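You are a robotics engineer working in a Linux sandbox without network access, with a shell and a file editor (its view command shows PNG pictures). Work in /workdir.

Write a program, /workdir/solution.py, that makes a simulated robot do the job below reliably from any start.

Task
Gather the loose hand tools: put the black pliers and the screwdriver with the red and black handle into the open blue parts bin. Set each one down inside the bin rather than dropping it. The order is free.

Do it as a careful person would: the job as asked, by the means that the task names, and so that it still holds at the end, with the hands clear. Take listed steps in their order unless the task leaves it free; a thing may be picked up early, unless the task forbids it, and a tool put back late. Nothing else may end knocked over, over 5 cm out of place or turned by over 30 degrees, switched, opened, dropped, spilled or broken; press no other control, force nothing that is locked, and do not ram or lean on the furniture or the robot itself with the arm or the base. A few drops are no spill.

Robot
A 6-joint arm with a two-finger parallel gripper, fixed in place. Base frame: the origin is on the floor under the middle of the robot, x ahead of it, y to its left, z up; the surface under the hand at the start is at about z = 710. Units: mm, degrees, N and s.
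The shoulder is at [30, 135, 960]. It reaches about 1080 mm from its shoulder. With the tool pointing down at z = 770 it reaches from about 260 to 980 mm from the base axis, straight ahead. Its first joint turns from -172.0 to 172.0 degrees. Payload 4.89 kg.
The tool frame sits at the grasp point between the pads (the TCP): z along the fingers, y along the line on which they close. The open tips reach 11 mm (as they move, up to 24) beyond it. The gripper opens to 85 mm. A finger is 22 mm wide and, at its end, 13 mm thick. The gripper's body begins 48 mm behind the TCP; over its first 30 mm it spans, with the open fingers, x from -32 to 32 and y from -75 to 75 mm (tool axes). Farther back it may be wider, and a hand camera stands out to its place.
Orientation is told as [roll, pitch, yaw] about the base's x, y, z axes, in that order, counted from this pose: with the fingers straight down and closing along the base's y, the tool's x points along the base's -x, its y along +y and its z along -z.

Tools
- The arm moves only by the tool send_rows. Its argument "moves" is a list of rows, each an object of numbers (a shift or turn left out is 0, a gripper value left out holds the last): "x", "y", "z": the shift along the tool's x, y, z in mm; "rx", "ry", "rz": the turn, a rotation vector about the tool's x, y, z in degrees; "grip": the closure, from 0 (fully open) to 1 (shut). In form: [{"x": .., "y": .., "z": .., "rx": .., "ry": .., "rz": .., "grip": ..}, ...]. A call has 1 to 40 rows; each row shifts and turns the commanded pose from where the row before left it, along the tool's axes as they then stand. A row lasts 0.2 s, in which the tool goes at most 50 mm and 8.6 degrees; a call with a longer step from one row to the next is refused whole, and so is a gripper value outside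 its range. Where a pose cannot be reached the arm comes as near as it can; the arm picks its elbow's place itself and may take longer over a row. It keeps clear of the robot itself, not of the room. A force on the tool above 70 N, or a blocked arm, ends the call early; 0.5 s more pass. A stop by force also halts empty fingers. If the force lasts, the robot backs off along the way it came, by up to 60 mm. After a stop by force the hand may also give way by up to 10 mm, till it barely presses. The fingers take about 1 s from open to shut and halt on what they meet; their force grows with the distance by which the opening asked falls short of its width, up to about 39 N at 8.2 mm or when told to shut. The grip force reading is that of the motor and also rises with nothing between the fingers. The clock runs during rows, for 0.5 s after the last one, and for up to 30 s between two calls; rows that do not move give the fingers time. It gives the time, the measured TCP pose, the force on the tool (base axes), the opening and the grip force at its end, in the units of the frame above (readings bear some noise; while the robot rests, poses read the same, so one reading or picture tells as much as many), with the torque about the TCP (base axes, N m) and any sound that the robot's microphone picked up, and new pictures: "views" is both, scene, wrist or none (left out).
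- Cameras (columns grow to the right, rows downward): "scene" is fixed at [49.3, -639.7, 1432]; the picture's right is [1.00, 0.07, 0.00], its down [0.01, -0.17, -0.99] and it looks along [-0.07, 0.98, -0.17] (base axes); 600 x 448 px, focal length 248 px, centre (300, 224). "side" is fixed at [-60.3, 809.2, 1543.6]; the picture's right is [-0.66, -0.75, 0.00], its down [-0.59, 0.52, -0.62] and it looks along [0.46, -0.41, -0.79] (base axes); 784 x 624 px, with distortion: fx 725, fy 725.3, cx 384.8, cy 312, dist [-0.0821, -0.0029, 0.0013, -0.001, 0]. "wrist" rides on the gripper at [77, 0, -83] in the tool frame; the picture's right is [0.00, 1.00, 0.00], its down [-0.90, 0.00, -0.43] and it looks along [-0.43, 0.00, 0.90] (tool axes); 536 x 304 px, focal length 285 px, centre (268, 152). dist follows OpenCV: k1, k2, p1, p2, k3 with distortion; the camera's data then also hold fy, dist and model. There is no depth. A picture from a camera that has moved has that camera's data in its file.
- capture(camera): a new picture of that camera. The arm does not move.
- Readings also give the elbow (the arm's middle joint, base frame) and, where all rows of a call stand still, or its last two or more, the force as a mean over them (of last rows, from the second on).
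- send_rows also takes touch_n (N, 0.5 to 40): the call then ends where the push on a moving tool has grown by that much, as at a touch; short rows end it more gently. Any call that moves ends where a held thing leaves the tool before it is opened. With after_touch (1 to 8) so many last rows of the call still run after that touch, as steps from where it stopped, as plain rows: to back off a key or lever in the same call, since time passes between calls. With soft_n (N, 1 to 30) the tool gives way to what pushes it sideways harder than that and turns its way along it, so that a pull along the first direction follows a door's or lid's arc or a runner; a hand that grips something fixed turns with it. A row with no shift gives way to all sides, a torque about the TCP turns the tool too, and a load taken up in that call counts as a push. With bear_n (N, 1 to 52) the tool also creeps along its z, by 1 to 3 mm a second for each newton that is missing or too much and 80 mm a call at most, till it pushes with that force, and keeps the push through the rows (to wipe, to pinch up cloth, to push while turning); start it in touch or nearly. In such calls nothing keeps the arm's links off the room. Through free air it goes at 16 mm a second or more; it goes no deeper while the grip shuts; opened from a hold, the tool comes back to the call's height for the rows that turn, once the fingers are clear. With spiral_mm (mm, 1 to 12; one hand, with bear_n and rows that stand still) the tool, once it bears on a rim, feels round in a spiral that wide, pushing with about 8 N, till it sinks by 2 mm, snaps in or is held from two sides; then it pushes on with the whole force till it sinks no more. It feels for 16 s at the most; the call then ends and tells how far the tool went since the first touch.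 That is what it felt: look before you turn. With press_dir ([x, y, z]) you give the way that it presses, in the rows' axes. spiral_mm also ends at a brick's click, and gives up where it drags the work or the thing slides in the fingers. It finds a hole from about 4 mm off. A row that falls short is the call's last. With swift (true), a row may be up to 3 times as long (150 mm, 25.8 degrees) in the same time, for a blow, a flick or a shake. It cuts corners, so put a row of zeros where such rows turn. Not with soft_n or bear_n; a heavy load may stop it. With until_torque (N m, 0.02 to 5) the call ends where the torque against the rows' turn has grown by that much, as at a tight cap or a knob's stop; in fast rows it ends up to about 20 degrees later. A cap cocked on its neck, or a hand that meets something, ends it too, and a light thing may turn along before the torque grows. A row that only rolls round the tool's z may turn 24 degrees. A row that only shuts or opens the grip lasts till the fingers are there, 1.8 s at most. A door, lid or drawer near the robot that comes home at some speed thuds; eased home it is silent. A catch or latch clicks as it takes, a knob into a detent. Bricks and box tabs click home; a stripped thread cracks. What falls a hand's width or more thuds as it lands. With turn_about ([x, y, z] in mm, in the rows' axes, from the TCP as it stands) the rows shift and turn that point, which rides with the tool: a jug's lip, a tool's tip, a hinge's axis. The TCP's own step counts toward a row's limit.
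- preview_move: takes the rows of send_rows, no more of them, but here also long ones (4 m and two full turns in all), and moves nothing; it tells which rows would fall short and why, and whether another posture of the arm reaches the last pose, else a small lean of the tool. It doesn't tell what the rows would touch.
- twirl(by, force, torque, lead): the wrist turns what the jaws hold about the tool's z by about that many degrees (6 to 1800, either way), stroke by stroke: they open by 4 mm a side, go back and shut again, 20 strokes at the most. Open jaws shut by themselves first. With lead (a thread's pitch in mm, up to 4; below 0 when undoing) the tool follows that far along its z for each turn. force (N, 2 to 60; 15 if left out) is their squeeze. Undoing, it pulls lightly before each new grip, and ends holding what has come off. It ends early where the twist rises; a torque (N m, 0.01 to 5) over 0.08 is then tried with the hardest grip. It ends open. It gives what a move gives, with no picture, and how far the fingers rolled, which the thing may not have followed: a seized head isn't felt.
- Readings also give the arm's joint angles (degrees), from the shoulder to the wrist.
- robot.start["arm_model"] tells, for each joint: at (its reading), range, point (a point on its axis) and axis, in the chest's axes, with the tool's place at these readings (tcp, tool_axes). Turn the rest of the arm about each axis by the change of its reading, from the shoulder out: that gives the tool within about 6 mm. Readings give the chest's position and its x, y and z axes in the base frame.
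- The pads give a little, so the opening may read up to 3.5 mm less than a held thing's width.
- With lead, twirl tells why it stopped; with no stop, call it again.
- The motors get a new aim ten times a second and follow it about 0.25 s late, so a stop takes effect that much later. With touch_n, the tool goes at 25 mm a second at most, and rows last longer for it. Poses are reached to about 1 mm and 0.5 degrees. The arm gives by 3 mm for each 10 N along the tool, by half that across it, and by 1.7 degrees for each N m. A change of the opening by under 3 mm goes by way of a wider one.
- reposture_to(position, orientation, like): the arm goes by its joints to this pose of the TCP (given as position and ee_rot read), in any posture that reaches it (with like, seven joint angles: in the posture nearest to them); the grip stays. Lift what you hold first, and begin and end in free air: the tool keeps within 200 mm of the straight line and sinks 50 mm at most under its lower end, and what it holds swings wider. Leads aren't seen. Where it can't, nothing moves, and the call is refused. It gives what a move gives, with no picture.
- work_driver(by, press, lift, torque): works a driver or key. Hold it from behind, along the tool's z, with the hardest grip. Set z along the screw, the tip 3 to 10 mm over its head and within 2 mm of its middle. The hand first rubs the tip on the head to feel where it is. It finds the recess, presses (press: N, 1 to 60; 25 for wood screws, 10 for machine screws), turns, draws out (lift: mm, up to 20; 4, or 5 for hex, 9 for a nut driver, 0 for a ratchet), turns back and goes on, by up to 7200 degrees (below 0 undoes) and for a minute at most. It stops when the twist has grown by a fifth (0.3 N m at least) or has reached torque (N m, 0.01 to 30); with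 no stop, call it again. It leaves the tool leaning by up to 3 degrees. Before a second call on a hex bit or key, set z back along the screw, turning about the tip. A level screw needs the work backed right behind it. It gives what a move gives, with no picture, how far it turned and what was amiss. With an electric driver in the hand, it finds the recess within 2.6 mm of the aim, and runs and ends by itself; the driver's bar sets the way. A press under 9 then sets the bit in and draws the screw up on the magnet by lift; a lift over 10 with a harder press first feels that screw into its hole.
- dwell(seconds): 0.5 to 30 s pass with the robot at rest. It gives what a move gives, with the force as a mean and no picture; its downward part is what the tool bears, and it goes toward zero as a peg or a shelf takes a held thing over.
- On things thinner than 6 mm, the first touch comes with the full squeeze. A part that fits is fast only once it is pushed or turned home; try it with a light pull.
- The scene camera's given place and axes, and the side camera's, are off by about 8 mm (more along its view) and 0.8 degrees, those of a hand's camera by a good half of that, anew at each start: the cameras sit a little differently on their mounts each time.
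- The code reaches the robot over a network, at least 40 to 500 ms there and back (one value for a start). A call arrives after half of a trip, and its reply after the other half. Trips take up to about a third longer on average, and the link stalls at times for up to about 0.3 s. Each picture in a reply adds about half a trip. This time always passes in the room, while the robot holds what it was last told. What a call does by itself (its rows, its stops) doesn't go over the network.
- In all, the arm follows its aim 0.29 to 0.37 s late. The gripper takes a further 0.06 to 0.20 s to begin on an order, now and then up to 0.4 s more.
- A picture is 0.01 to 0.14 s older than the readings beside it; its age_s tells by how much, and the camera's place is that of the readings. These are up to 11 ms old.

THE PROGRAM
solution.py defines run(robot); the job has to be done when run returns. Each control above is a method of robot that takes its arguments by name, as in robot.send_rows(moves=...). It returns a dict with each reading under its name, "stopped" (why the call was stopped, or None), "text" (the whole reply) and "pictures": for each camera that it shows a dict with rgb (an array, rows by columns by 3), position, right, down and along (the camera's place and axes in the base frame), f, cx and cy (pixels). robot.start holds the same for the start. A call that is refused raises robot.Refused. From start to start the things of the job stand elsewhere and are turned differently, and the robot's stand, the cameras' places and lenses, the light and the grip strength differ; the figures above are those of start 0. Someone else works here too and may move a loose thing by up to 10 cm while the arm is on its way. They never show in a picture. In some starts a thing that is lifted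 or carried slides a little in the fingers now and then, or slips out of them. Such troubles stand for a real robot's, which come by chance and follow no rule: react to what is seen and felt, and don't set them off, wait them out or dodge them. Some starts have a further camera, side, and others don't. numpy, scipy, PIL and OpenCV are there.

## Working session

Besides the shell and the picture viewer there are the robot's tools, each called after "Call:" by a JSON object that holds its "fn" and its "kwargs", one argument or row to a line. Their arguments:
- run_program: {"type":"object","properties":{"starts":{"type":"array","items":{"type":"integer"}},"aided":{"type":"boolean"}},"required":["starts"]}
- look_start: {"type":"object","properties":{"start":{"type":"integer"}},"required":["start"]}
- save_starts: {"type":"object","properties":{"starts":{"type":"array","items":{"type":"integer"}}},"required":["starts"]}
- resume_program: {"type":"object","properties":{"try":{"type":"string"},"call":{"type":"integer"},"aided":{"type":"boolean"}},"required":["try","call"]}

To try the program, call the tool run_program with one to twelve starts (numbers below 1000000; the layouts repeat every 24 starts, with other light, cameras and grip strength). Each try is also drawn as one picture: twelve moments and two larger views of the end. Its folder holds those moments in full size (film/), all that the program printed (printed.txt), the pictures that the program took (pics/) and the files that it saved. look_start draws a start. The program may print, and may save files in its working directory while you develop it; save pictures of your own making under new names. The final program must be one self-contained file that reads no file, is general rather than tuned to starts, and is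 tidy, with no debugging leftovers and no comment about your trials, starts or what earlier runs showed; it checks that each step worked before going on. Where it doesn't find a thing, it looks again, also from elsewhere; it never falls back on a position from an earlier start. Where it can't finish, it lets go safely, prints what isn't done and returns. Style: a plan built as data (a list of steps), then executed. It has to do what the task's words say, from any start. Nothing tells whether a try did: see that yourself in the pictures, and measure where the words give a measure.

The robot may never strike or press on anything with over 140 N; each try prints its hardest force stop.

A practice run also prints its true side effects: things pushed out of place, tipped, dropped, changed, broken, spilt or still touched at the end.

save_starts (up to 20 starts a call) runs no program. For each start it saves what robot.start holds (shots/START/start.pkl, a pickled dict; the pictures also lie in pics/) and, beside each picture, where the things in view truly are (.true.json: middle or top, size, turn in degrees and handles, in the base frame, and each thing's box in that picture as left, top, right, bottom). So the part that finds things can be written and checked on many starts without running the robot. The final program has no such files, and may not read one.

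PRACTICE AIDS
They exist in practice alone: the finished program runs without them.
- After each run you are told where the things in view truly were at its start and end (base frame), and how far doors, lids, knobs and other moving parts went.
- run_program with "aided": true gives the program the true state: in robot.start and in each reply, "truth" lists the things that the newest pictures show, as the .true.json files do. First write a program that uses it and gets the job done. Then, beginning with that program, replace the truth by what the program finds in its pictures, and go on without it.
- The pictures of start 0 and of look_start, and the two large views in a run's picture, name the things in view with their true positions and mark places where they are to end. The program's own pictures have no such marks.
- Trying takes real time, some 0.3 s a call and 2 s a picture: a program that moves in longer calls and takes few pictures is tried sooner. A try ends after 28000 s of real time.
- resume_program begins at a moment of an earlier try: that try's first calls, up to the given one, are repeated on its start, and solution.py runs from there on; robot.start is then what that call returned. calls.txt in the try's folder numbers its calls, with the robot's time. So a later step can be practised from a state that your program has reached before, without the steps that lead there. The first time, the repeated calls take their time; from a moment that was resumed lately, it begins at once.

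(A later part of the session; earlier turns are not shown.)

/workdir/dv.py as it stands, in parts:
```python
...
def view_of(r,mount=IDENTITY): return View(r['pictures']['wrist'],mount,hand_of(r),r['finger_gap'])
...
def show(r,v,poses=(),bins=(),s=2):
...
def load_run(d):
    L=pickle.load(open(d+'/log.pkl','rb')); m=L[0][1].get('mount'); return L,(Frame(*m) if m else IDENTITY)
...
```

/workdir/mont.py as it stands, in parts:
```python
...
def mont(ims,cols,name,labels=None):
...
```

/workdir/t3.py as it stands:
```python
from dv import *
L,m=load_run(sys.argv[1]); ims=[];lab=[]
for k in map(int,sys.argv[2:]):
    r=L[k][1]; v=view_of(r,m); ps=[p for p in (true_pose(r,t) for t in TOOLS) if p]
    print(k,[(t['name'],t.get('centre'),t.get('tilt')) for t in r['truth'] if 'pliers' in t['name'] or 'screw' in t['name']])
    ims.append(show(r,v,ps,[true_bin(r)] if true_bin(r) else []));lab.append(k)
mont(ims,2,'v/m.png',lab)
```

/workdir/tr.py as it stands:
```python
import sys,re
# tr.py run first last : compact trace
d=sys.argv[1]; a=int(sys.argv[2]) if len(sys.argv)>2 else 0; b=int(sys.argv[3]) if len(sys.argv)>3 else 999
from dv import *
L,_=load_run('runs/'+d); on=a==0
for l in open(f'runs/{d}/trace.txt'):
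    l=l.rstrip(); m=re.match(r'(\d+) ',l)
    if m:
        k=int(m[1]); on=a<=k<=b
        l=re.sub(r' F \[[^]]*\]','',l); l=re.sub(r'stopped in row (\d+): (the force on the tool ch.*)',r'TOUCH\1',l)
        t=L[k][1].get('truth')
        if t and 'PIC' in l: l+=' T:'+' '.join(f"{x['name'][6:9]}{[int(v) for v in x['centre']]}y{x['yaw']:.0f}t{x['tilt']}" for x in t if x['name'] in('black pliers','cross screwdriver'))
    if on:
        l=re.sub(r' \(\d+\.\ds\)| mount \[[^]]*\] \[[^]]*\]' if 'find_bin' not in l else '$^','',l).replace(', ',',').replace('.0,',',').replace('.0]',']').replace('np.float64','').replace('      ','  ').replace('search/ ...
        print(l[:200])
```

```bash
cd /workdir; python tr.py 016_start81 19 32 | grep -vE 'spot_tool|sup 0\.[0-4]' | sed -E 's/ err \[[^]]*\]//' | cut -c1-175
```

```text
19 pick_up/set_gap 75.5 [695.8,632.6,735.1] [0,-0.1,54.6] gap 13.0 26.4 j -18.3
20 pick_up 78.9 [696.3,632.7,888.7] [0,-0.1,54.6] gap 13.0 26.9 j -18.3 PIC T:pli[713,640,871]y-121t0 scr[501,512,725]y-176t0
  fit_tool pl [718.8,636,869.8] [-0,0.5,59.4] sp 0.5 sup 0.82 inhand [15.7,-16.5,-19] [0,0.6,4.8]
  best_placement tool [9,-27,11] [0,0,-20] hand [1.5,-5.4,29.8] [0,-0.6,-24.8] cost 0.0
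21 set_down/line_up/carry 94.7 [489.6,704.4,888] [0.3,-0.1,152.9] gap 13.0 27.3 j -103.7
DROP pl [-69.  52.] -67
22 set_down/line_up/set_gap 96.5 [489.7,704.4,888] [0.3,-0.1,152.9] gap 23.0 0.0 j -103.6
23 set_down/line_up 97.6 [489.7,704.4,888.1] [0.3,-0.1,152.9] gap 23.0 0.0 j -103.6
24 set_down/line_up/set_gap 99.0 [489.5,704.3,887.4] [0.4,0,152.9] gap 12.2 26.1 j -103.6
RECOVER <run_path>.Slip: injected
25 recover/recover/put_back/carry 102.7 [694.8,631.6,888.2] [0.2,-0.2,54.4] gap 12.2 26.7 j -18.3
26 recover/recover/put_back/feel_down 103.9 [694.7,631.9,887.2] [0.2,-0.3,54.5] gap 12.2 27.1 j -18.3  TOUCH3
27 recover/recover/put_back/carry 105.4 [720.4,624.5,891.6] [0.9,-0.4,54.7] gap 12.6 26.8 j -20.1
28 recover/recover/put_back/feel_down 106.6 [719.7,624.6,889.4] [1.2,-0.2,54.7] gap 13.5 27.0 j -20.0  TOUCH3
29 recover/recover/put_back/carry 107.6 [721.6,623.1,890.3] [1.4,-0.4,54.7] gap 13.2 26.9 j -20.3
30 recover/recover/put_back/carry 108.9 [698.9,632.1,886.7] [-0.8,0.1,54.2] gap 11.9 27.1 j -17.9
31 recover/recover/put_back/feel_down 110.1 [698.2,632.8,886.2] [-0.8,0,54.3] gap 11.9 27.2 j -17.9  TOUCH3
32 recover/recover/put_back/carry 111.4 [722.8,624.7,889.6] [-0.2,-0.5,54.6] gap 13.0 26.5 j -19.7
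```

View /workdir/runs/016_start81/film.png

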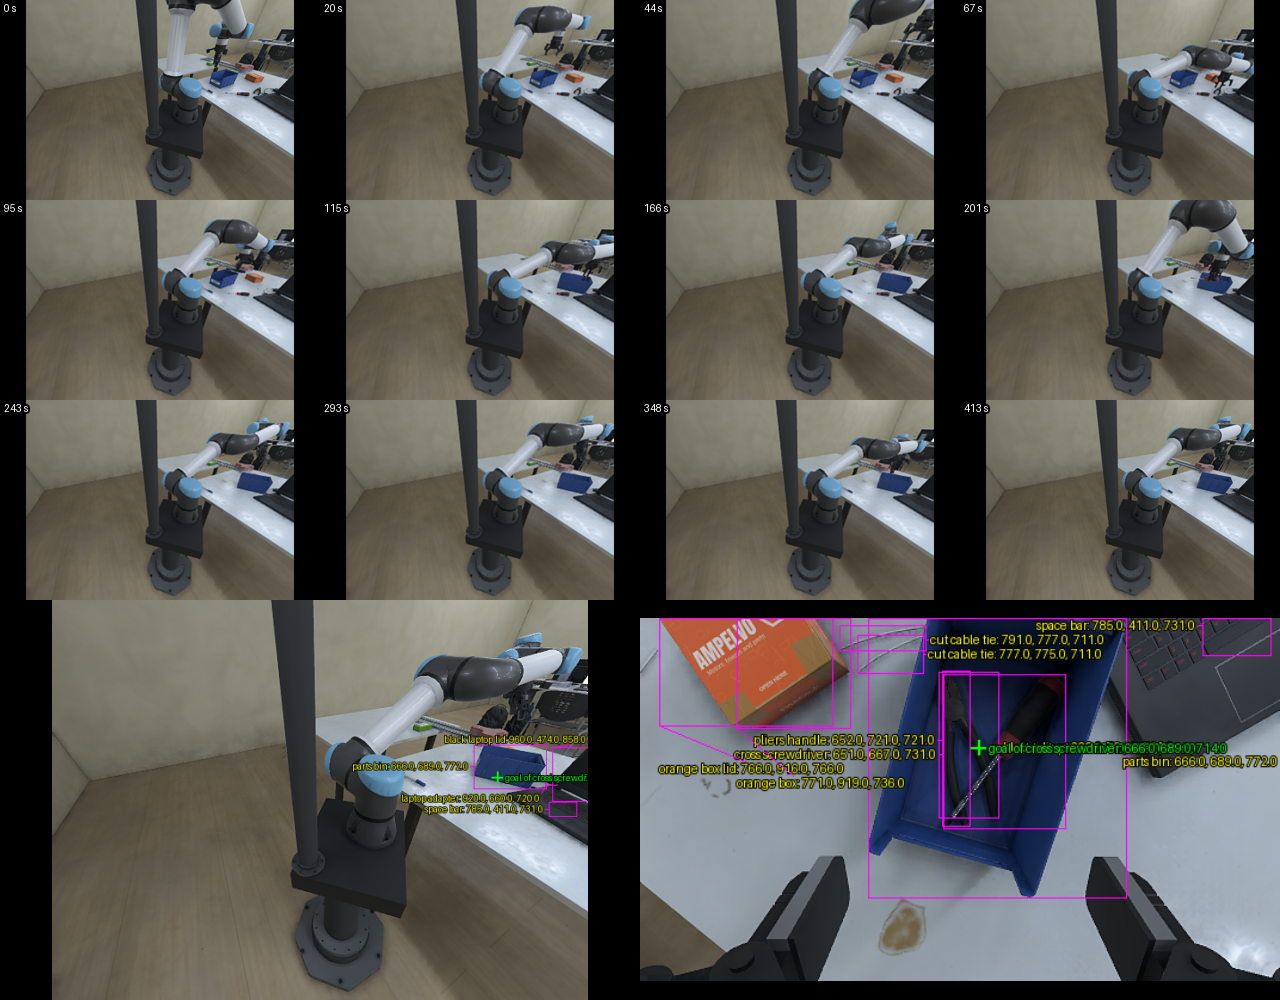

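```bash
cd /workdir && cat > t13.py <<'E'
from dv import *
# t13.py run:k ... plain pictures
ims=[];lab=[]
for a in sys.argv[1:]:
    d,k=a.split(':'); L,m=load_run('runs/'+d); k=int(k)
    while not L[k][1].get('pictures'): k-=1
    r=L[k][1]; v=view_of(r,m)
    print(d,k,[(t['name'][6:9],t.get('centre'),t.get('yaw'),t.get('tilt')) for t in r['truth'] if t['name'] in('black pliers','cross screwdriver')])
    ims.append(cv2.resize(show(r,v),None,fx=.7,fy=.7,interpolation=cv2.INTER_AREA));lab.append(f'{d[4:]}:{k}')
mont(ims,2,'v/m.png',lab)
E
for s in 73 75 76 77; do echo == $s; grep -nE 'DROP|RECOVER|best_stroke|best_grasp' runs/016_start$s/trace.txt | wc -l; awk '/^[0-9]+ /{k=$1} /DROP|RECOVER|best_stroke|best_grasp/{print k, $0}' runs/016_start$s/trace.txt | sed -E 's/<run_path>.//; s/ +/ /g; s/\.0([],])/\1/g' | cut -c1-120 | head -24; done
```

```text
== 73
63
18 best_grasp (-14, 17.4) sk -6 op 20 [-14, 17.4, 18.8] [0, 0, -6] cost 0.2 (0.1s)
27 DROP pliers [-46. -6.] -153
30 RECOVER Slip: injected
32 best_grasp (-14, -17.4) sk 6 op 20 [-12, -19.1, 21.3] [5, 5, 6] cost 7.6 (0.1s)
43 RECOVER Slip: it slipped out of the fingers
46 best_grasp None (0.1s)
46 best_stroke None (0.1s)
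46 RECOVER Setback: the hand has no way to take it
47 best_grasp None (0.1s)
47 best_stroke None (0.0s)
47 RECOVER Setback: the hand has no way to take it
48 best_grasp None (0.1s)
48 best_stroke None (0.0s)
48 RECOVER Setback: the hand has no way to take it
49 best_grasp None (0.1s)
49 best_stroke None (0.0s)
49 RECOVER Setback: the hand has no way to take it
50 best_grasp None (0.1s)
50 best_stroke None (0.0s)
50 RECOVER Setback: the hand has no way to take it
51 best_grasp None (0.1s)
51 best_stroke None (0.0s)
51 RECOVER Setback: the hand has no way to take it
52 best_grasp None (0.1s)
== 75
27
13 best_grasp (-14, 17.4) sk -6 op 20 [-14, 17.4, 18.8] [0, 0, -6] cost 0.2 (0.1s)
21 RECOVER Slip: it slipped out of the fingers
24 best_grasp (-4, 0) sk 0 op 61 [-4, 0, 15.9] [0, 0, 0] cost 3.3 (0.0s)
33 DROP pliers [16. 17.] 23
36 RECOVER Slip: injected
38 best_grasp (-14, -17.4) sk 6 op 20 [-5.6, -18.6, 22.6] [5, 20, 6] cost 7.5 (0.1s)
59 best_grasp (-48, 0) sk 180 op 48 [-48, 0, 11.5] [0, 0, 180] cost 0.1 (0.7s)
68 DROP screwdriver [ 60. -42.] -171
71 RECOVER Slip: injected
74 best_grasp None (1.1s)
74 best_stroke None (0.0s)
74 RECOVER Setback: the hand has no way to take it
75 best_grasp (17, 0) sk 0 op 17 [23.9, 0, 14.8] [0, 25, 0] cost 18.3 (1.0s)
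77 RECOVER Setback: it is no longer where it was seen
112 RECOVER Setback: it is not to be seen
114 best_grasp (17, 0) sk 0 op 17 [23.9, 0, 14.8] [0, 25, 0] cost 18.3 (0.9s)
116 RECOVER Setback: it is no longer where it was seen
119 best_grasp (17, 0) sk 0 op 17 [23.9, 0, 14.8] [0, 25, 0] cost 18.4 (1.1s)
121 RECOVER Setback: it is no longer where it was seen
137 best_grasp (17, 0) sk 0 op 17 [25.5, 0, 14.7] [0, 30, 0] cost 18.3 (1.0s)
139 RECOVER Setback: it is no longer where it was seen
143 best_grasp None (1.7s)
143 best_stroke None (0.1s)
143 RECOVER Setback: the hand has no way to take it
== 76
55
10 best_grasp (-14, 17.4) sk -6 op 20 [-14, 17.4, 18.8] [0, 0, -6] cost 0.4 (0.1s)
18 RECOVER Slip: it slipped out of the fingers
20 best_grasp (-14, -17.4) sk 6 op 20 [-14, -17.4, 18.8] [0, 0, 6] cost 0.4 (0.1s)
29 DROP pliers [34. 65.] 35
32 RECOVER Slip: injected
35 best_grasp (-14, 17.4) sk 174 op 20 [-28.1, 14, 23.6] [-10, 30, 174] cost 32.4 (0.2s)
37 RECOVER Setback: something is in the hand's way
40 best_grasp (-14, 17.4) sk 174 op 20 [-28.1, 14, 23.6] [-10, 30, 174] cost 32.1 (0.1s)
42 RECOVER Setback: something is in the hand's way
45 best_grasp (-14, 17.4) sk 174 op 20 [-28.1, 14, 23.6] [-10, 30, 174] cost 33.7 (0.1s)
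47 RECOVER Setback: something is in the hand's way
50 best_grasp (-14, 17.4) sk 174 op 20 [-28.1, 14, 23.6] [-10, 30, 174] cost 41.1 (0.1s)
52 RECOVER Setback: something is in the hand's way
55 best_grasp (-14, 17.4) sk 174 op 20 [-28.1, 14, 23.6] [-10, 30, 174] cost 41.6 (0.1s)
57 RECOVER Setback: something is in the hand's way
60 best_grasp (-14, 17.4) sk 174 op 20 [-28.1, 14, 23.6] [-10, 30, 174] cost 48.6 (0.2s)
62 RECOVER Setback: something is in the hand's way
65 best_grasp (-14, 17.4) sk 174 op 20 [-28.1, 14, 23.6] [-10, 30, 174] cost 55.7 (0.2s)
67 RECOVER Setback: something is in the hand's way
73 best_grasp (-48, 0) sk 180 op 48 [-48, 0, 11.5] [0, 0, 180] cost 0.5 (0.7s)
75 RECOVER Setback: it is no longer where it was seen
79 best_grasp (-48, 0) sk 180 op 48 [-48, 0, 11.5] [0, 0, 180] cost 1.5 (0.6s)
88 DROP screwdriver [ 67. -56.] 5
91 RECOVER Slip: injected
== 77
23
13 best_grasp (-14, 17.4) sk -6 op 20 [-14, 17.4, 18.8] [0, 0, -6] cost 0.2 (0.1s)
22 DROP pliers [-169. 71.] -74
25 RECOVER Slip: injected
27 best_grasp (-4, 0) sk 0 op 61 [-5.5, 0, 16.8] [0, -5, 0] cost 5.3 (0.0s)
46 best_grasp (-48, 0) sk 0 op 48 [-48, 0, 11.5] [0, 0, 0] cost 4.5 (0.6s)
54 RECOVER Slip: it slipped out of the fingers
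57 best_grasp (-48, 0) sk 0 op 48 [-48, 0, 11.5] [0, 0, 0] cost 4.9 (0.8s)
66 DROP screwdriver [-77. 91.] -166
69 RECOVER Slip: injected
72 best_grasp (-48, 0) sk 180 op 48 [-48, 0, 11.5] [0, 0, 180] cost 4.0 (0.6s)
81 DROP screwdriver [-69. 103.] -174
84 RECOVER Slip: injected
87 best_grasp (70, 0) sk 0 op 21 [73, -4.7, 17.2] [15, 10, 0] cost 31.3 (1.1s)
95 RECOVER Setback: the fingers did not close on it
98 best_grasp (70, 0) sk 0 op 21 [73, -4.7, 17.2] [15, 10, 0] cost 36.7 (1.7s)
106 RECOVER Setback: the fingers did not close on it
109 best_grasp (70, 0) sk 0 op 21 [73, -4.7, 17.2] [15, 10, 0] cost 41.0 (1.4s)
111 RECOVER Setback: it is no longer where it was seen
114 best_grasp (70, 0) sk 0 op 21 [73, -4.7, 17.2] [15, 10, 0] cost 41.5 (1.7s)
122 RECOVER Setback: the fingers did not close on it
125 best_grasp (70, 0) sk 0 op 21 [73.2, -6.6, 17.9] [20, 10, 0] cost 47.9 (1.6s)
133 RECOVER Setback: the fingers did not close on it
136 best_grasp (-64, 0) sk 0 op 62 [-71.9, -10.2, 19.7] [15, -30, 24] cost 43.7 (2.4s)
```

```bash
cd /workdir && python t13.py 016_start73:46 016_start75:74 016_start76:35 016_start76:94 016_start77:87 016_start77:94 016_start81:200 016_start75:77 2>&1 | tail -9 || true; python t13.py 016_start73:46 016_start75:74 016_start76:35 016_start76:94 016_start77:87 016_start77:94 016_start81:118 016_start75:77
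```

```text
016_start76 35 [('pli', [404.0, 532.0, 765.0], 165.0, 149), ('scr', [374.0, 265.0, 725.0], -39.0, 0)]
016_start76 94 [('pli', [405.0, 535.0, 764.0], 166.0, 149), ('scr', [335.0, 499.0, 763.0], -51.0, 37)]
016_start77 87 [('pli', [220.0, 828.0, 721.0], -5.0, 0), ('scr', [340.0, 751.0, 725.0], 20.0, 0)]
016_start77 93 [('pli', [220.0, 828.0, 721.0], -5.0, 0), ('scr', [340.0, 751.0, 725.0], 20.0, 0)]
Traceback (most recent call last):
  File "/workdir/t13.py", line 6, in <module>
    while not L[k][1].get('pictures'): k-=1
              ~^^^
IndexError: list index out of range
016_start73 46 [('pli', [297.0, 852.0, 721.0], -40.0, 0), ('scr', [356.0, 528.0, 725.0], -68.0, 0)]
016_start75 74 [('pli', [312.0, 835.0, 721.0], 152.0, 0), ('scr', [304.0, 731.0, 769.0], 142.0, 37)]
016_start76 35 [('pli', [404.0, 532.0, 765.0], 165.0, 149), ('scr', [374.0, 265.0, 725.0], -39.0, 0)]
016_start76 94 [('pli', [405.0, 535.0, 764.0], 166.0, 149), ('scr', [335.0, 499.0, 763.0], -51.0, 37)]
016_start77 87 [('pli', [220.0, 828.0, 721.0], -5.0, 0), ('scr', [340.0, 751.0, 725.0], 20.0, 0)]
016_start77 93 [('pli', [220.0, 828.0, 721.0], -5.0, 0), ('scr', [340.0, 751.0, 725.0], 20.0, 0)]
016_start81 114 [('pli', [663.0, 704.0, 721.0], -166.0, 180), ('scr', [651.0, 667.0, 731.0], 146.0, 79)]
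016_start75 77 [('pli', [312.0, 835.0, 721.0], 152.0, 0), ('scr', [303.0, 732.0, 769.0], 142.0, 37)]
```

View /workdir/v/m.png

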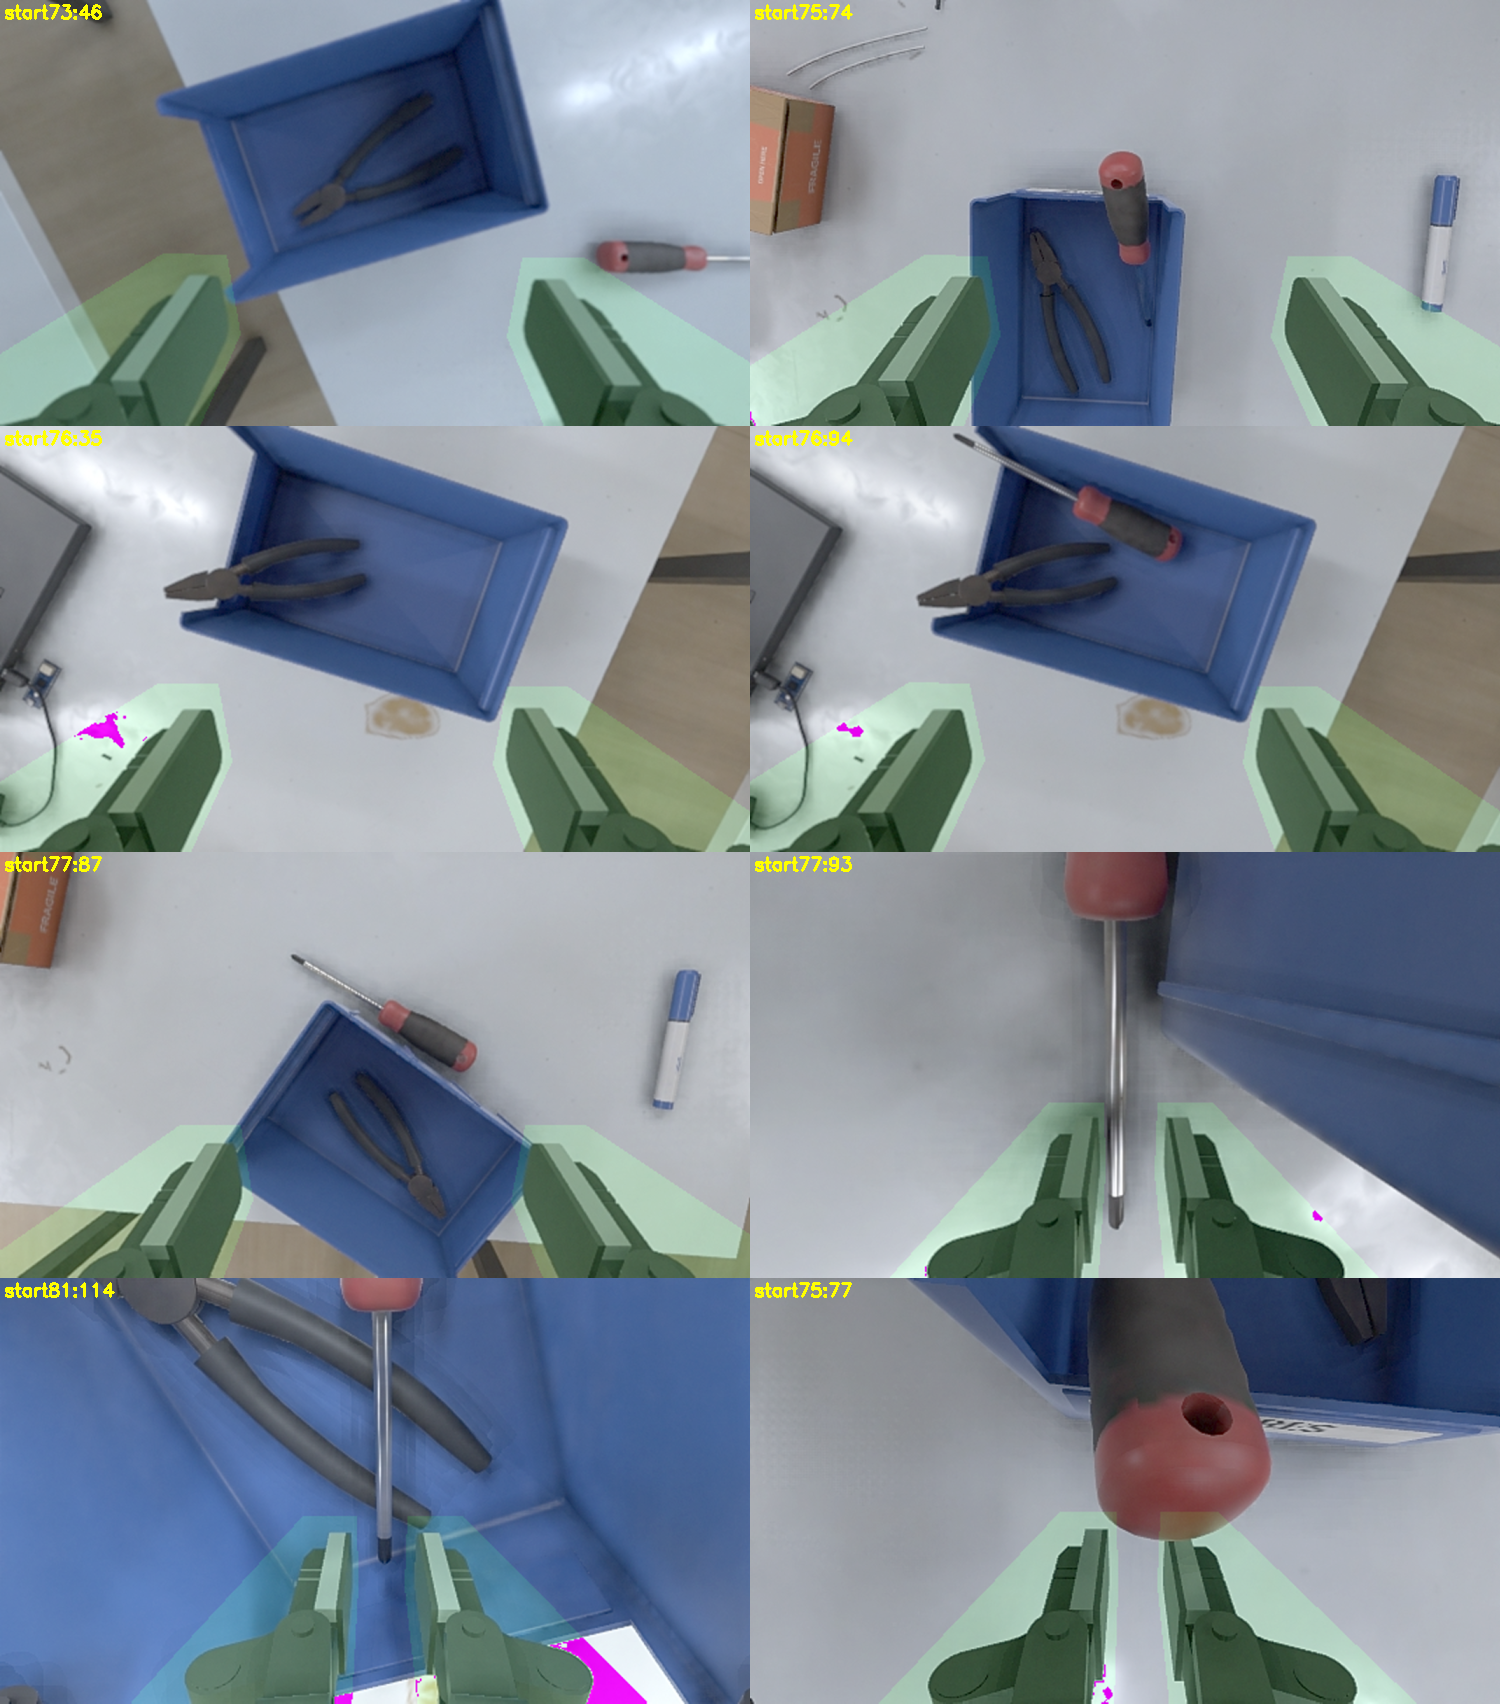

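```bash
cd /workdir && python tr.py 016_start77 87 95 | grep -vE 'spot_tool|sup 0\.[0-4]|fit_bin' | sed -E 's/ err \[[^]]*\]//' | cut -c1-175; grep -hE 'pick_up/set_gap' runs/016_*/trace.txt | sed -E 's/.* gap //' | awk '$1<12' | cut -c1-12 | tr '\n' ';'; echo; python tr.py 016_start75 74 74 | cut -c1-150;  python tr.py 016_start76 35 35 | cut -c1-150; python tr.py 016_start76 94 94 | cut -c1-150
```

```text
87 find_tool/look 321.7 [303.4,784.1,1010.1] [-0.3,17.1,139.4] gap 85.1 0.1 j -70.5 PIC T:pli[220,828,721]y-5t0 scr[340,751,725]y20t0
  fit_tool sd [340,751.6,724.3] [-0,-0,19.3] sp 0.0 sup 0.84 inhand [37.3,2.3,-287.5] [14.8,8.7,-119]
  fit_tool sd [245.5,713.7,724.4] [-0,0,-155.2] sp 0.0 sup 0.52 inhand [82.2,92.5,-273.1] [-15.5,-7.3,66.4]
  best_grasp (70,0) sk 0 op 21 [73,-4.7,17.2] [15,10,0] cost 31.3
88 reach_for/travel 329.8 [411.3,770.1,888.1] [15.1,9.7,19.3] gap 21.1 0.1 j 33.2
89 reach_for 335.0 [410,773.5,787.4] [15.1,9.7,19.3] gap 21.1 0.1 j 33.5 PIC T:pli[220,828,721]y-5t0 scr[340,751,725]y20t0
  fit_tool sd [337.2,751.1,726.2] [0,0.1,21.7] sp 0.0 sup 0.57 inhand [-64.7,-16.3,-71.4] [-15.7,-8.6,4.8]
90 reach_for 336.7 [407.4,775.2,788.4] [15.1,9.7,21.4] gap 21.1 0.0 j 31.5
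91 reach_for/feel_down 339.6 [407.4,774.6,749] [15.1,9.7,21.4] gap 21.1 0.1 j 31.4
92 reach_for/feel_down 342.1 [407.4,774.5,739.6] [15.1,9.7,21.4] gap 21.1 0.0 j 31.4  TOUCH9
93 reach_for 343.4 [407.3,773.3,741.6] [15.1,9.7,21.4] gap 21.1 0.0 j 31.4 PIC T:pli[220,828,721]y-5t0 scr[340,751,725]y20t0
  fit_tool sd [338,749.6,727.5] [-0,0.3,18.5] sp 0.0 sup 0.53 inhand [-69.8,-3.7,-26.2] [-14.8,-9.8,-0.4]
94 pick_up/set_gap 345.4 [407.4,773.3,741.9] [15.1,9.6,21.4] gap 0.2 18.4 j 31.4
95 pick_up/set_gap 346.7 [407.4,773.3,741.8] [15.1,9.7,21.4] gap 20.8 0.0 j 31.4
RECOVER <run_path>.Setback: the fingers did not close on it
0.2 18.4 j 3;0.0 20.2 j 2;0.0 14.8 j 2;0.0 18.2 j 2;
74 find_tool/look 325.3 err [-0.1,3.7,-0.4] [339.6,699,1010.2] [-0.1,16.9,134.6] gap 85.2 0.2 j -70.7 PIC T:pli[312,835,721]y152t0 scr[304,731,769]y14
  fit_bin [295.4,805,710.2] [0,0,-48] sup 0.96 ov 0.91
  spot_tool sd [368,671] -45 sp 0 sc 0.74;  [290,740] 145 sp 0 sc 0.72;  [410,752] 55 sp 0 sc 0.41;
  fit_tool sd [370.3,670,725.7] [-0,-0,-42.8] sp 0.0 sup 0.44 inhand [42.3,-1,-284.5] [0.7,16.9,-177.3]
  fit_tool sd [293.9,739.4,729.7] [-0,0,146.4] sp 0.0 sup 0.50 inhand [139.7,4.6,-250.7] [-3.4,-16.5,12.3]
  best_grasp None
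  best_stroke None
RECOVER <run_path>.Setback: the hand has no way to take it
35 find_tool/look 141.8 err [0.3,1.1,0] [351.9,618.9,1009] [-0.2,17,64.7] gap 85.4 0.0 j -9.7 PIC T:pli[404,532,765]y165t149 scr[374,265,725]y-39t0
  fit_bin [332,574.1,709.9] [0,0,-42.2] sup 0.92 ov 0.95
  spot_tool pl [434,528] -15 sp 0 sc 0.77;  [356,549] 165 sp 0 sc 0.47;  [641,480] -140 sp 0 sc 0.40;
  fit_tool pl [426.4,529.7,721] [-0,-0,-17.3] sp 1.6 sup 0.61 inhand [37.6,-104.5,-290.1] [16.9,-2.1,-82.3]
  fit_tool pl [359.8,546.7,721] [0,0,166.8] sp -0.1 sup 0.38 inhand [25,-37,-293.7] [-16.7,3.3,101.5]
  best_grasp (-14,17.4) sk 174 op 20 [-28.1,14,23.6] [-10,30,174] cost 32.4
94 find_tool/look 401.9 err [-2.8,-0.3,-0.4] [353.4,617.9,1010.1] [0,17.1,64.4] gap 85.0 0.1 j -9.6 PIC T:pli[405,535,764]y166t149 scr[335,499,763]y-5
  fit_bin [333.6,575.2,709.9] [0,0,-41.6] sup 0.91 ov 0.95
  spot_tool sd [335,499] -50 sp 0 sc 0.77;  [272,577] 130 sp 0 sc 0.71;  [359,580] 70 sp 0 sc 0.35;
  fit_tool sd [340.4,492.6,729.5] [0,-0,-51.3] sp 0.0 sup 0.68 inhand [-30.9,-42.4,-303.1] [15.5,7.3,-114.7]
  fit_tool sd [275.6,573.5,729.4] [0,-0,128.3] sp 0.0 sup 0.38 inhand [12.1,50.9,-289.9] [-15.4,-7.4,64.9]
  best_grasp (70,0) sk 0 op 35 [85,7,18.8] [-30,30,-24] cost 82.3
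```

```bash
cd /workdir && python tr.py 016_start77 96 145 | grep -vE 'spot_tool|sup 0\.[0-4]|fit_bin|travel|/rise' | sed -E 's/ err \[[^]]*\]//; s/pli\[[^ ]* //' | cut -c1-150; python t3.py runs/016_start77 93 104 120 131
```

```text
98 find_tool/look 356.6 [301.7,783.4,1008.9] [-0.1,17.1,139.3] gap 85.2 0.0 j -70.3 PIC T:scr[341,747,725]y25t22
  fit_tool sd [340.9,748,724.3] [-0,-0,25.7] sp 0.0 sup 0.90 inhand [33.2,1.8,-287.5] [15.7,6.8,-112.7]
  fit_tool sd [340.9,748,724.3] [-0,-0,25.7] sp 0.0 sup 0.90 inhand [33.2,1.8,-287.5] [15.7,6.8,-112.7]
  best_grasp (70,0) sk 0 op 21 [73,-4.7,17.2] [15,10,0] cost 36.7
100 reach_for 372.4 [409.3,774.2,788.3] [15,9.5,25.9] gap 21.1 0.0 j 26.7 PIC T:scr[341,747,725]y25t22
  fit_tool sd [339.2,747.1,723.8] [0,-0,25.1] sp 0.0 sup 0.84 inhand [-63.2,-13.7,-75] [-15.1,-9.4,1.7]
101 reach_for 374.1 [406.7,773.7,787.6] [15.1,9.6,25.3] gap 21.1 0.1 j 27.4
102 reach_for/feel_down 376.9 [407.9,773.5,748.6] [15.1,9.7,25.3] gap 21.1 0.1 j 27.3
103 reach_for/feel_down 379.1 [406.9,773.2,739.6] [15.1,9.7,25.3] gap 21.1 0.2 j 27.4  TOUCH8
104 reach_for 380.4 [407.9,773,741.3] [15.1,9.7,25.3] gap 21.1 0.1 j 27.3 PIC T:scr[341,747,725]y25t22
  fit_tool sd [338.9,746.5,724.6] [0,0.2,24.8] sp 0.0 sup 0.64 inhand [-69.8,-2.2,-29.3] [-15.2,-9.3,2]
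105 pick_up/set_gap 382.3 [407.9,773,741.5] [15.1,9.6,25.3] gap 0.0 20.2 j 27.3
106 pick_up/set_gap 383.9 [407.9,773,741.5] [15.1,9.7,25.3] gap 20.5 0.1 j 27.3
RECOVER <run_path>.Setback: the fingers did not close on it
109 find_tool/look 393.5 [303,778.9,1009.5] [0,17,139.5] gap 84.8 0.1 j -70.7 PIC T:scr[339,753,725]y26t0
  fit_tool sd [339,752.9,724.3] [0,-0,25.2] sp 0.0 sup 0.85 inhand [41.1,-3.6,-285.6] [15.6,6.9,-113.4]
  fit_tool sd [339,752.9,724.3] [0,-0,25.2] sp 0.0 sup 0.85 inhand [41.1,-3.6,-285.6] [15.6,6.9,-113.4]
  best_grasp (70,0) sk 0 op 21 [73,-4.7,17.2] [15,10,0] cost 41.0
111 reach_for 408.4 [409.3,780,786.6] [15.2,9.8,25.3] gap 20.9 0.0 j 27.4 PIC T:scr[339,753,725]y26t0
RECOVER <run_path>.Setback: it is no longer where it was seen
114 find_tool/look 418.1 [301.3,784.9,1008.5] [-0.2,16.8,140] gap 84.7 0.0 j -71.1 PIC T:scr[339,753,725]y26t0
  fit_tool sd [338.6,753.1,724.3] [0,-0,25.3] sp 0.0 sup 0.88 inhand [35.2,1.4,-286.2] [15.3,7.1,-113.8]
  fit_tool sd [338.6,753.1,724.3] [0,-0,25.3] sp 0.0 sup 0.88 inhand [35.2,1.4,-286.2] [15.3,7.1,-113.8]
  best_grasp (70,0) sk 0 op 21 [73,-4.7,17.2] [15,10,0] cost 41.5
116 reach_for 433.8 [405.8,781.5,788.9] [15,9.8,25.5] gap 21.7 0.1 j 27.6 PIC T:scr[339,753,725]y26t0
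  fit_tool sd [336.5,752.2,726.3] [0,0.1,26.6] sp 0.0 sup 0.58 inhand [-63.5,-16,-72.9] [-15.4,-9.1,3.6]
117 reach_for 435.6 [403.1,781.1,790.3] [15,9.8,26.5] gap 21.7 0.0 j 26.7
118 reach_for/feel_down 438.6 [405.2,781.9,750.5] [15,9.8,26.5] gap 21.7 0.1 j 26.6
119 reach_for/feel_down 441.0 [403.6,780.7,739.6] [15,9.8,26.5] gap 21.7 0.0 j 26.6  TOUCH9
120 reach_for 442.3 [403.8,779.8,741.4] [15,9.8,26.5] gap 21.7 0.0 j 26.6 PIC T:scr[339,753,725]y26t0
  fit_tool sd [337.1,750.9,727.1] [-0,0.3,24.4] sp 0.0 sup 0.53 inhand [-69.1,-3.1,-26.6] [-14.9,-9.7,0.4]
121 pick_up/set_gap 444.3 [403.8,779.9,741.9] [15,9.8,26.5] gap 0.0 14.8 j 26.6
122 pick_up/set_gap 445.6 [403.8,779.9,740.9] [15,9.8,26.5] gap 20.5 0.1 j 26.6
RECOVER <run_path>.Setback: the fingers did not close on it
125 find_tool/look 455.4 [300.8,785.2,1008.3] [-0.2,17,139.7] gap 84.9 0.1 j -70.7 PIC T:scr[338,753,725]y30t0
  fit_tool sd [337.9,753.9,724.3] [0,-0,30] sp 0.0 sup 0.87 inhand [36.6,0.9,-285.7] [16,5.8,-108.9]
  fit_tool sd [337.9,753.9,724.3] [0,-0,30] sp 0.0 sup 0.87 inhand [36.6,0.9,-285.7] [16,5.8,-108.9]
  best_grasp (70,0) sk 0 op 21 [73.2,-6.6,17.9] [20,10,0] cost 47.9
127 reach_for 470.4 [405,783.2,787] [19.9,9.7,30.1] gap 21.2 0.1 j 22.3 PIC T:scr[338,753,725]y30t0
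  fit_tool sd [336,752.5,726.4] [0,0.1,31.2] sp 0.0 sup 0.77 inhand [-63.8,-17.1,-70.8] [-20.3,-8.6,4.4]
128 reach_for 472.1 [402.2,783.9,790.1] [19.9,9.7,31.1] gap 21.2 0.2 j 21.4
129 reach_for/feel_down 474.9 [402.1,784.7,751.5] [19.9,9.7,31.1] gap 21.2 0.0 j 21.4
130 reach_for/feel_down 477.5 [402.4,784.6,740.4] [19.9,9.7,31.1] gap 21.2 0.0 j 21.4  TOUCH10
131 reach_for 478.8 [401.6,784.7,742.5] [19.9,9.7,31.1] gap 21.2 0.2 j 21.5 PIC T:scr[338,753,725]y30t0
  fit_tool sd [337.1,751.6,727.3] [-0,0.3,29.1] sp 0.0 sup 0.56 inhand [-68.7,-4.5,-27.2] [-19.8,-9.6,1.3]
132 pick_up/set_gap 480.7 [401.6,784.6,742.4] [19.9,9.7,31.1] gap 0.0 18.2 j 21.5
133 pick_up/set_gap 482.1 [401.6,784.6,742.4] [19.9,9.7,31.1] gap 20.7 0.1 j 21.5
RECOVER <run_path>.Setback: the fingers did not close on it
136 find_tool/look 491.8 [299.8,785.1,1009] [0,17,139.9] gap 85.4 0.2 j -70.7 PIC T:scr[337,754,725]y33t0
  fit_tool sd [337.8,754.6,724.3] [0,-0,33.1] sp 0.0 sup 0.88 inhand [36.6,-1.1,-286.5] [16.3,4.9,-106.1]
  fit_tool sd [337.8,754.6,724.3] [0,-0,33.1] sp 0.0 sup 0.88 inhand [36.6,-1.1,-286.5] [16.3,4.9,-106.1]
  best_grasp (-64,0) sk 0 op 62 [-71.9,-10.2,19.7] [15,-30,24] cost 43.7
138 reach_for 507.4 [283.3,706.2,790.5] [15,-30.3,57] gap 62.3 0.1 j 0.1 PIC T:scr[337,754,725]y33t0
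  fit_tool sd [338,752.8,722.5] [-0,2.6,32.5] sp 0.0 sup 0.99 inhand [25.1,-44,-84.9] [-28.1,21.9,-34.7]
139 reach_for 509.2 [283,705.2,791.6] [15,-30.3,56.5] gap 62.3 0.1 j 0.6
140 reach_for/feel_down 512.2 [284.2,706.1,749.5] [15,-30.3,56.5] gap 62.3 0.0 j 0.5
141 reach_for/feel_down 514.9 [284.3,706,739.6] [15,-30.2,56.5] gap 62.3 0.0 j 0.5  TOUCH10
142 reach_for 516.4 [284.5,707,743.7] [15,-30.3,56.5] gap 62.3 0.1 j 0.5 PIC T:scr[337,754,725]y33t0
  fit_tool sd [340.3,754.8,720.8] [-0.1,1.7,30.6] sp 0.0 sup 0.93 inhand [49.5,-33.8,-48.3] [-28.5,20.4,-35.7]
143 pick_up/set_gap 519.0 [284.4,706.3,744.6] [14.9,-30.5,56.5] gap 39.7 24.0 j 0.6
144 pick_up 523.1 [294.1,665.7,886.1] [15,-30.2,56.8] gap 36.3 23.4 j -2.5 PIC T:scr[338,726,862]y50t2
  fit_tool sd [325,729.8,855.2] [0.4,10.1,58.8] sp 0.0 sup 0.58 inhand [45.4,-7.2,-62.5] [-17.8,39.3,-9.9]
  best_placement tool [10,25,30.6] [-15,14,165] hand [76.4,9,67.4] [-1.7,-25.3,174] cost 14.0
145 set_down/line_up/line_up/carry 531.6 [169.1,794,886.9] [-1.7,-25.5,7.8] gap 33.9 21.1 j 71.0 PIC T:scr[244,788,856]y-4t6
  fit_tool sd [235,794.9,850.8] [-14.5,12.7,0.9] sp 0.0 sup 0.65 inhand [43.5,-6.3,-61] [-16.1,38.2,-7.2]
  fit_tool sd [223.7,786.9,821] [-17.1,43.7,-8.6] sp 0.0 sup 0.53 inhand [19.6,-12,-82.7] [-31.6,68.1,-28.3]
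  best_placement tool [10,28,30.6] [-15,14,165] hand [72.8,10.8,68.2] [-2.1,-24.2,172.2] cost 14.0
93 [('black pliers', [220.0, 828.0, 721.0], 0), ('cross screwdriver', [340.0, 751.0, 725.0], 0), ('pliers handle', [229.0, 845.0, 721.0], None)]
104 [('black pliers', [220.0, 828.0, 721.0], 0), ('cross screwdriver', [341.0, 747.0, 725.0], 22), ('pliers handle', [229.0, 845.0, 721.0], None)]
120 [('black pliers', [220.0, 828.0, 721.0], 0), ('cross screwdriver', [339.0, 753.0, 725.0], 0), ('pliers handle', [229.0, 845.0, 721.0], None)]
131 [('black pliers', [220.0, 828.0, 721.0], 0), ('cross screwdriver', [338.0, 753.0, 725.0], 0), ('pliers handle', [229.0, 845.0, 721.0], None)]
```

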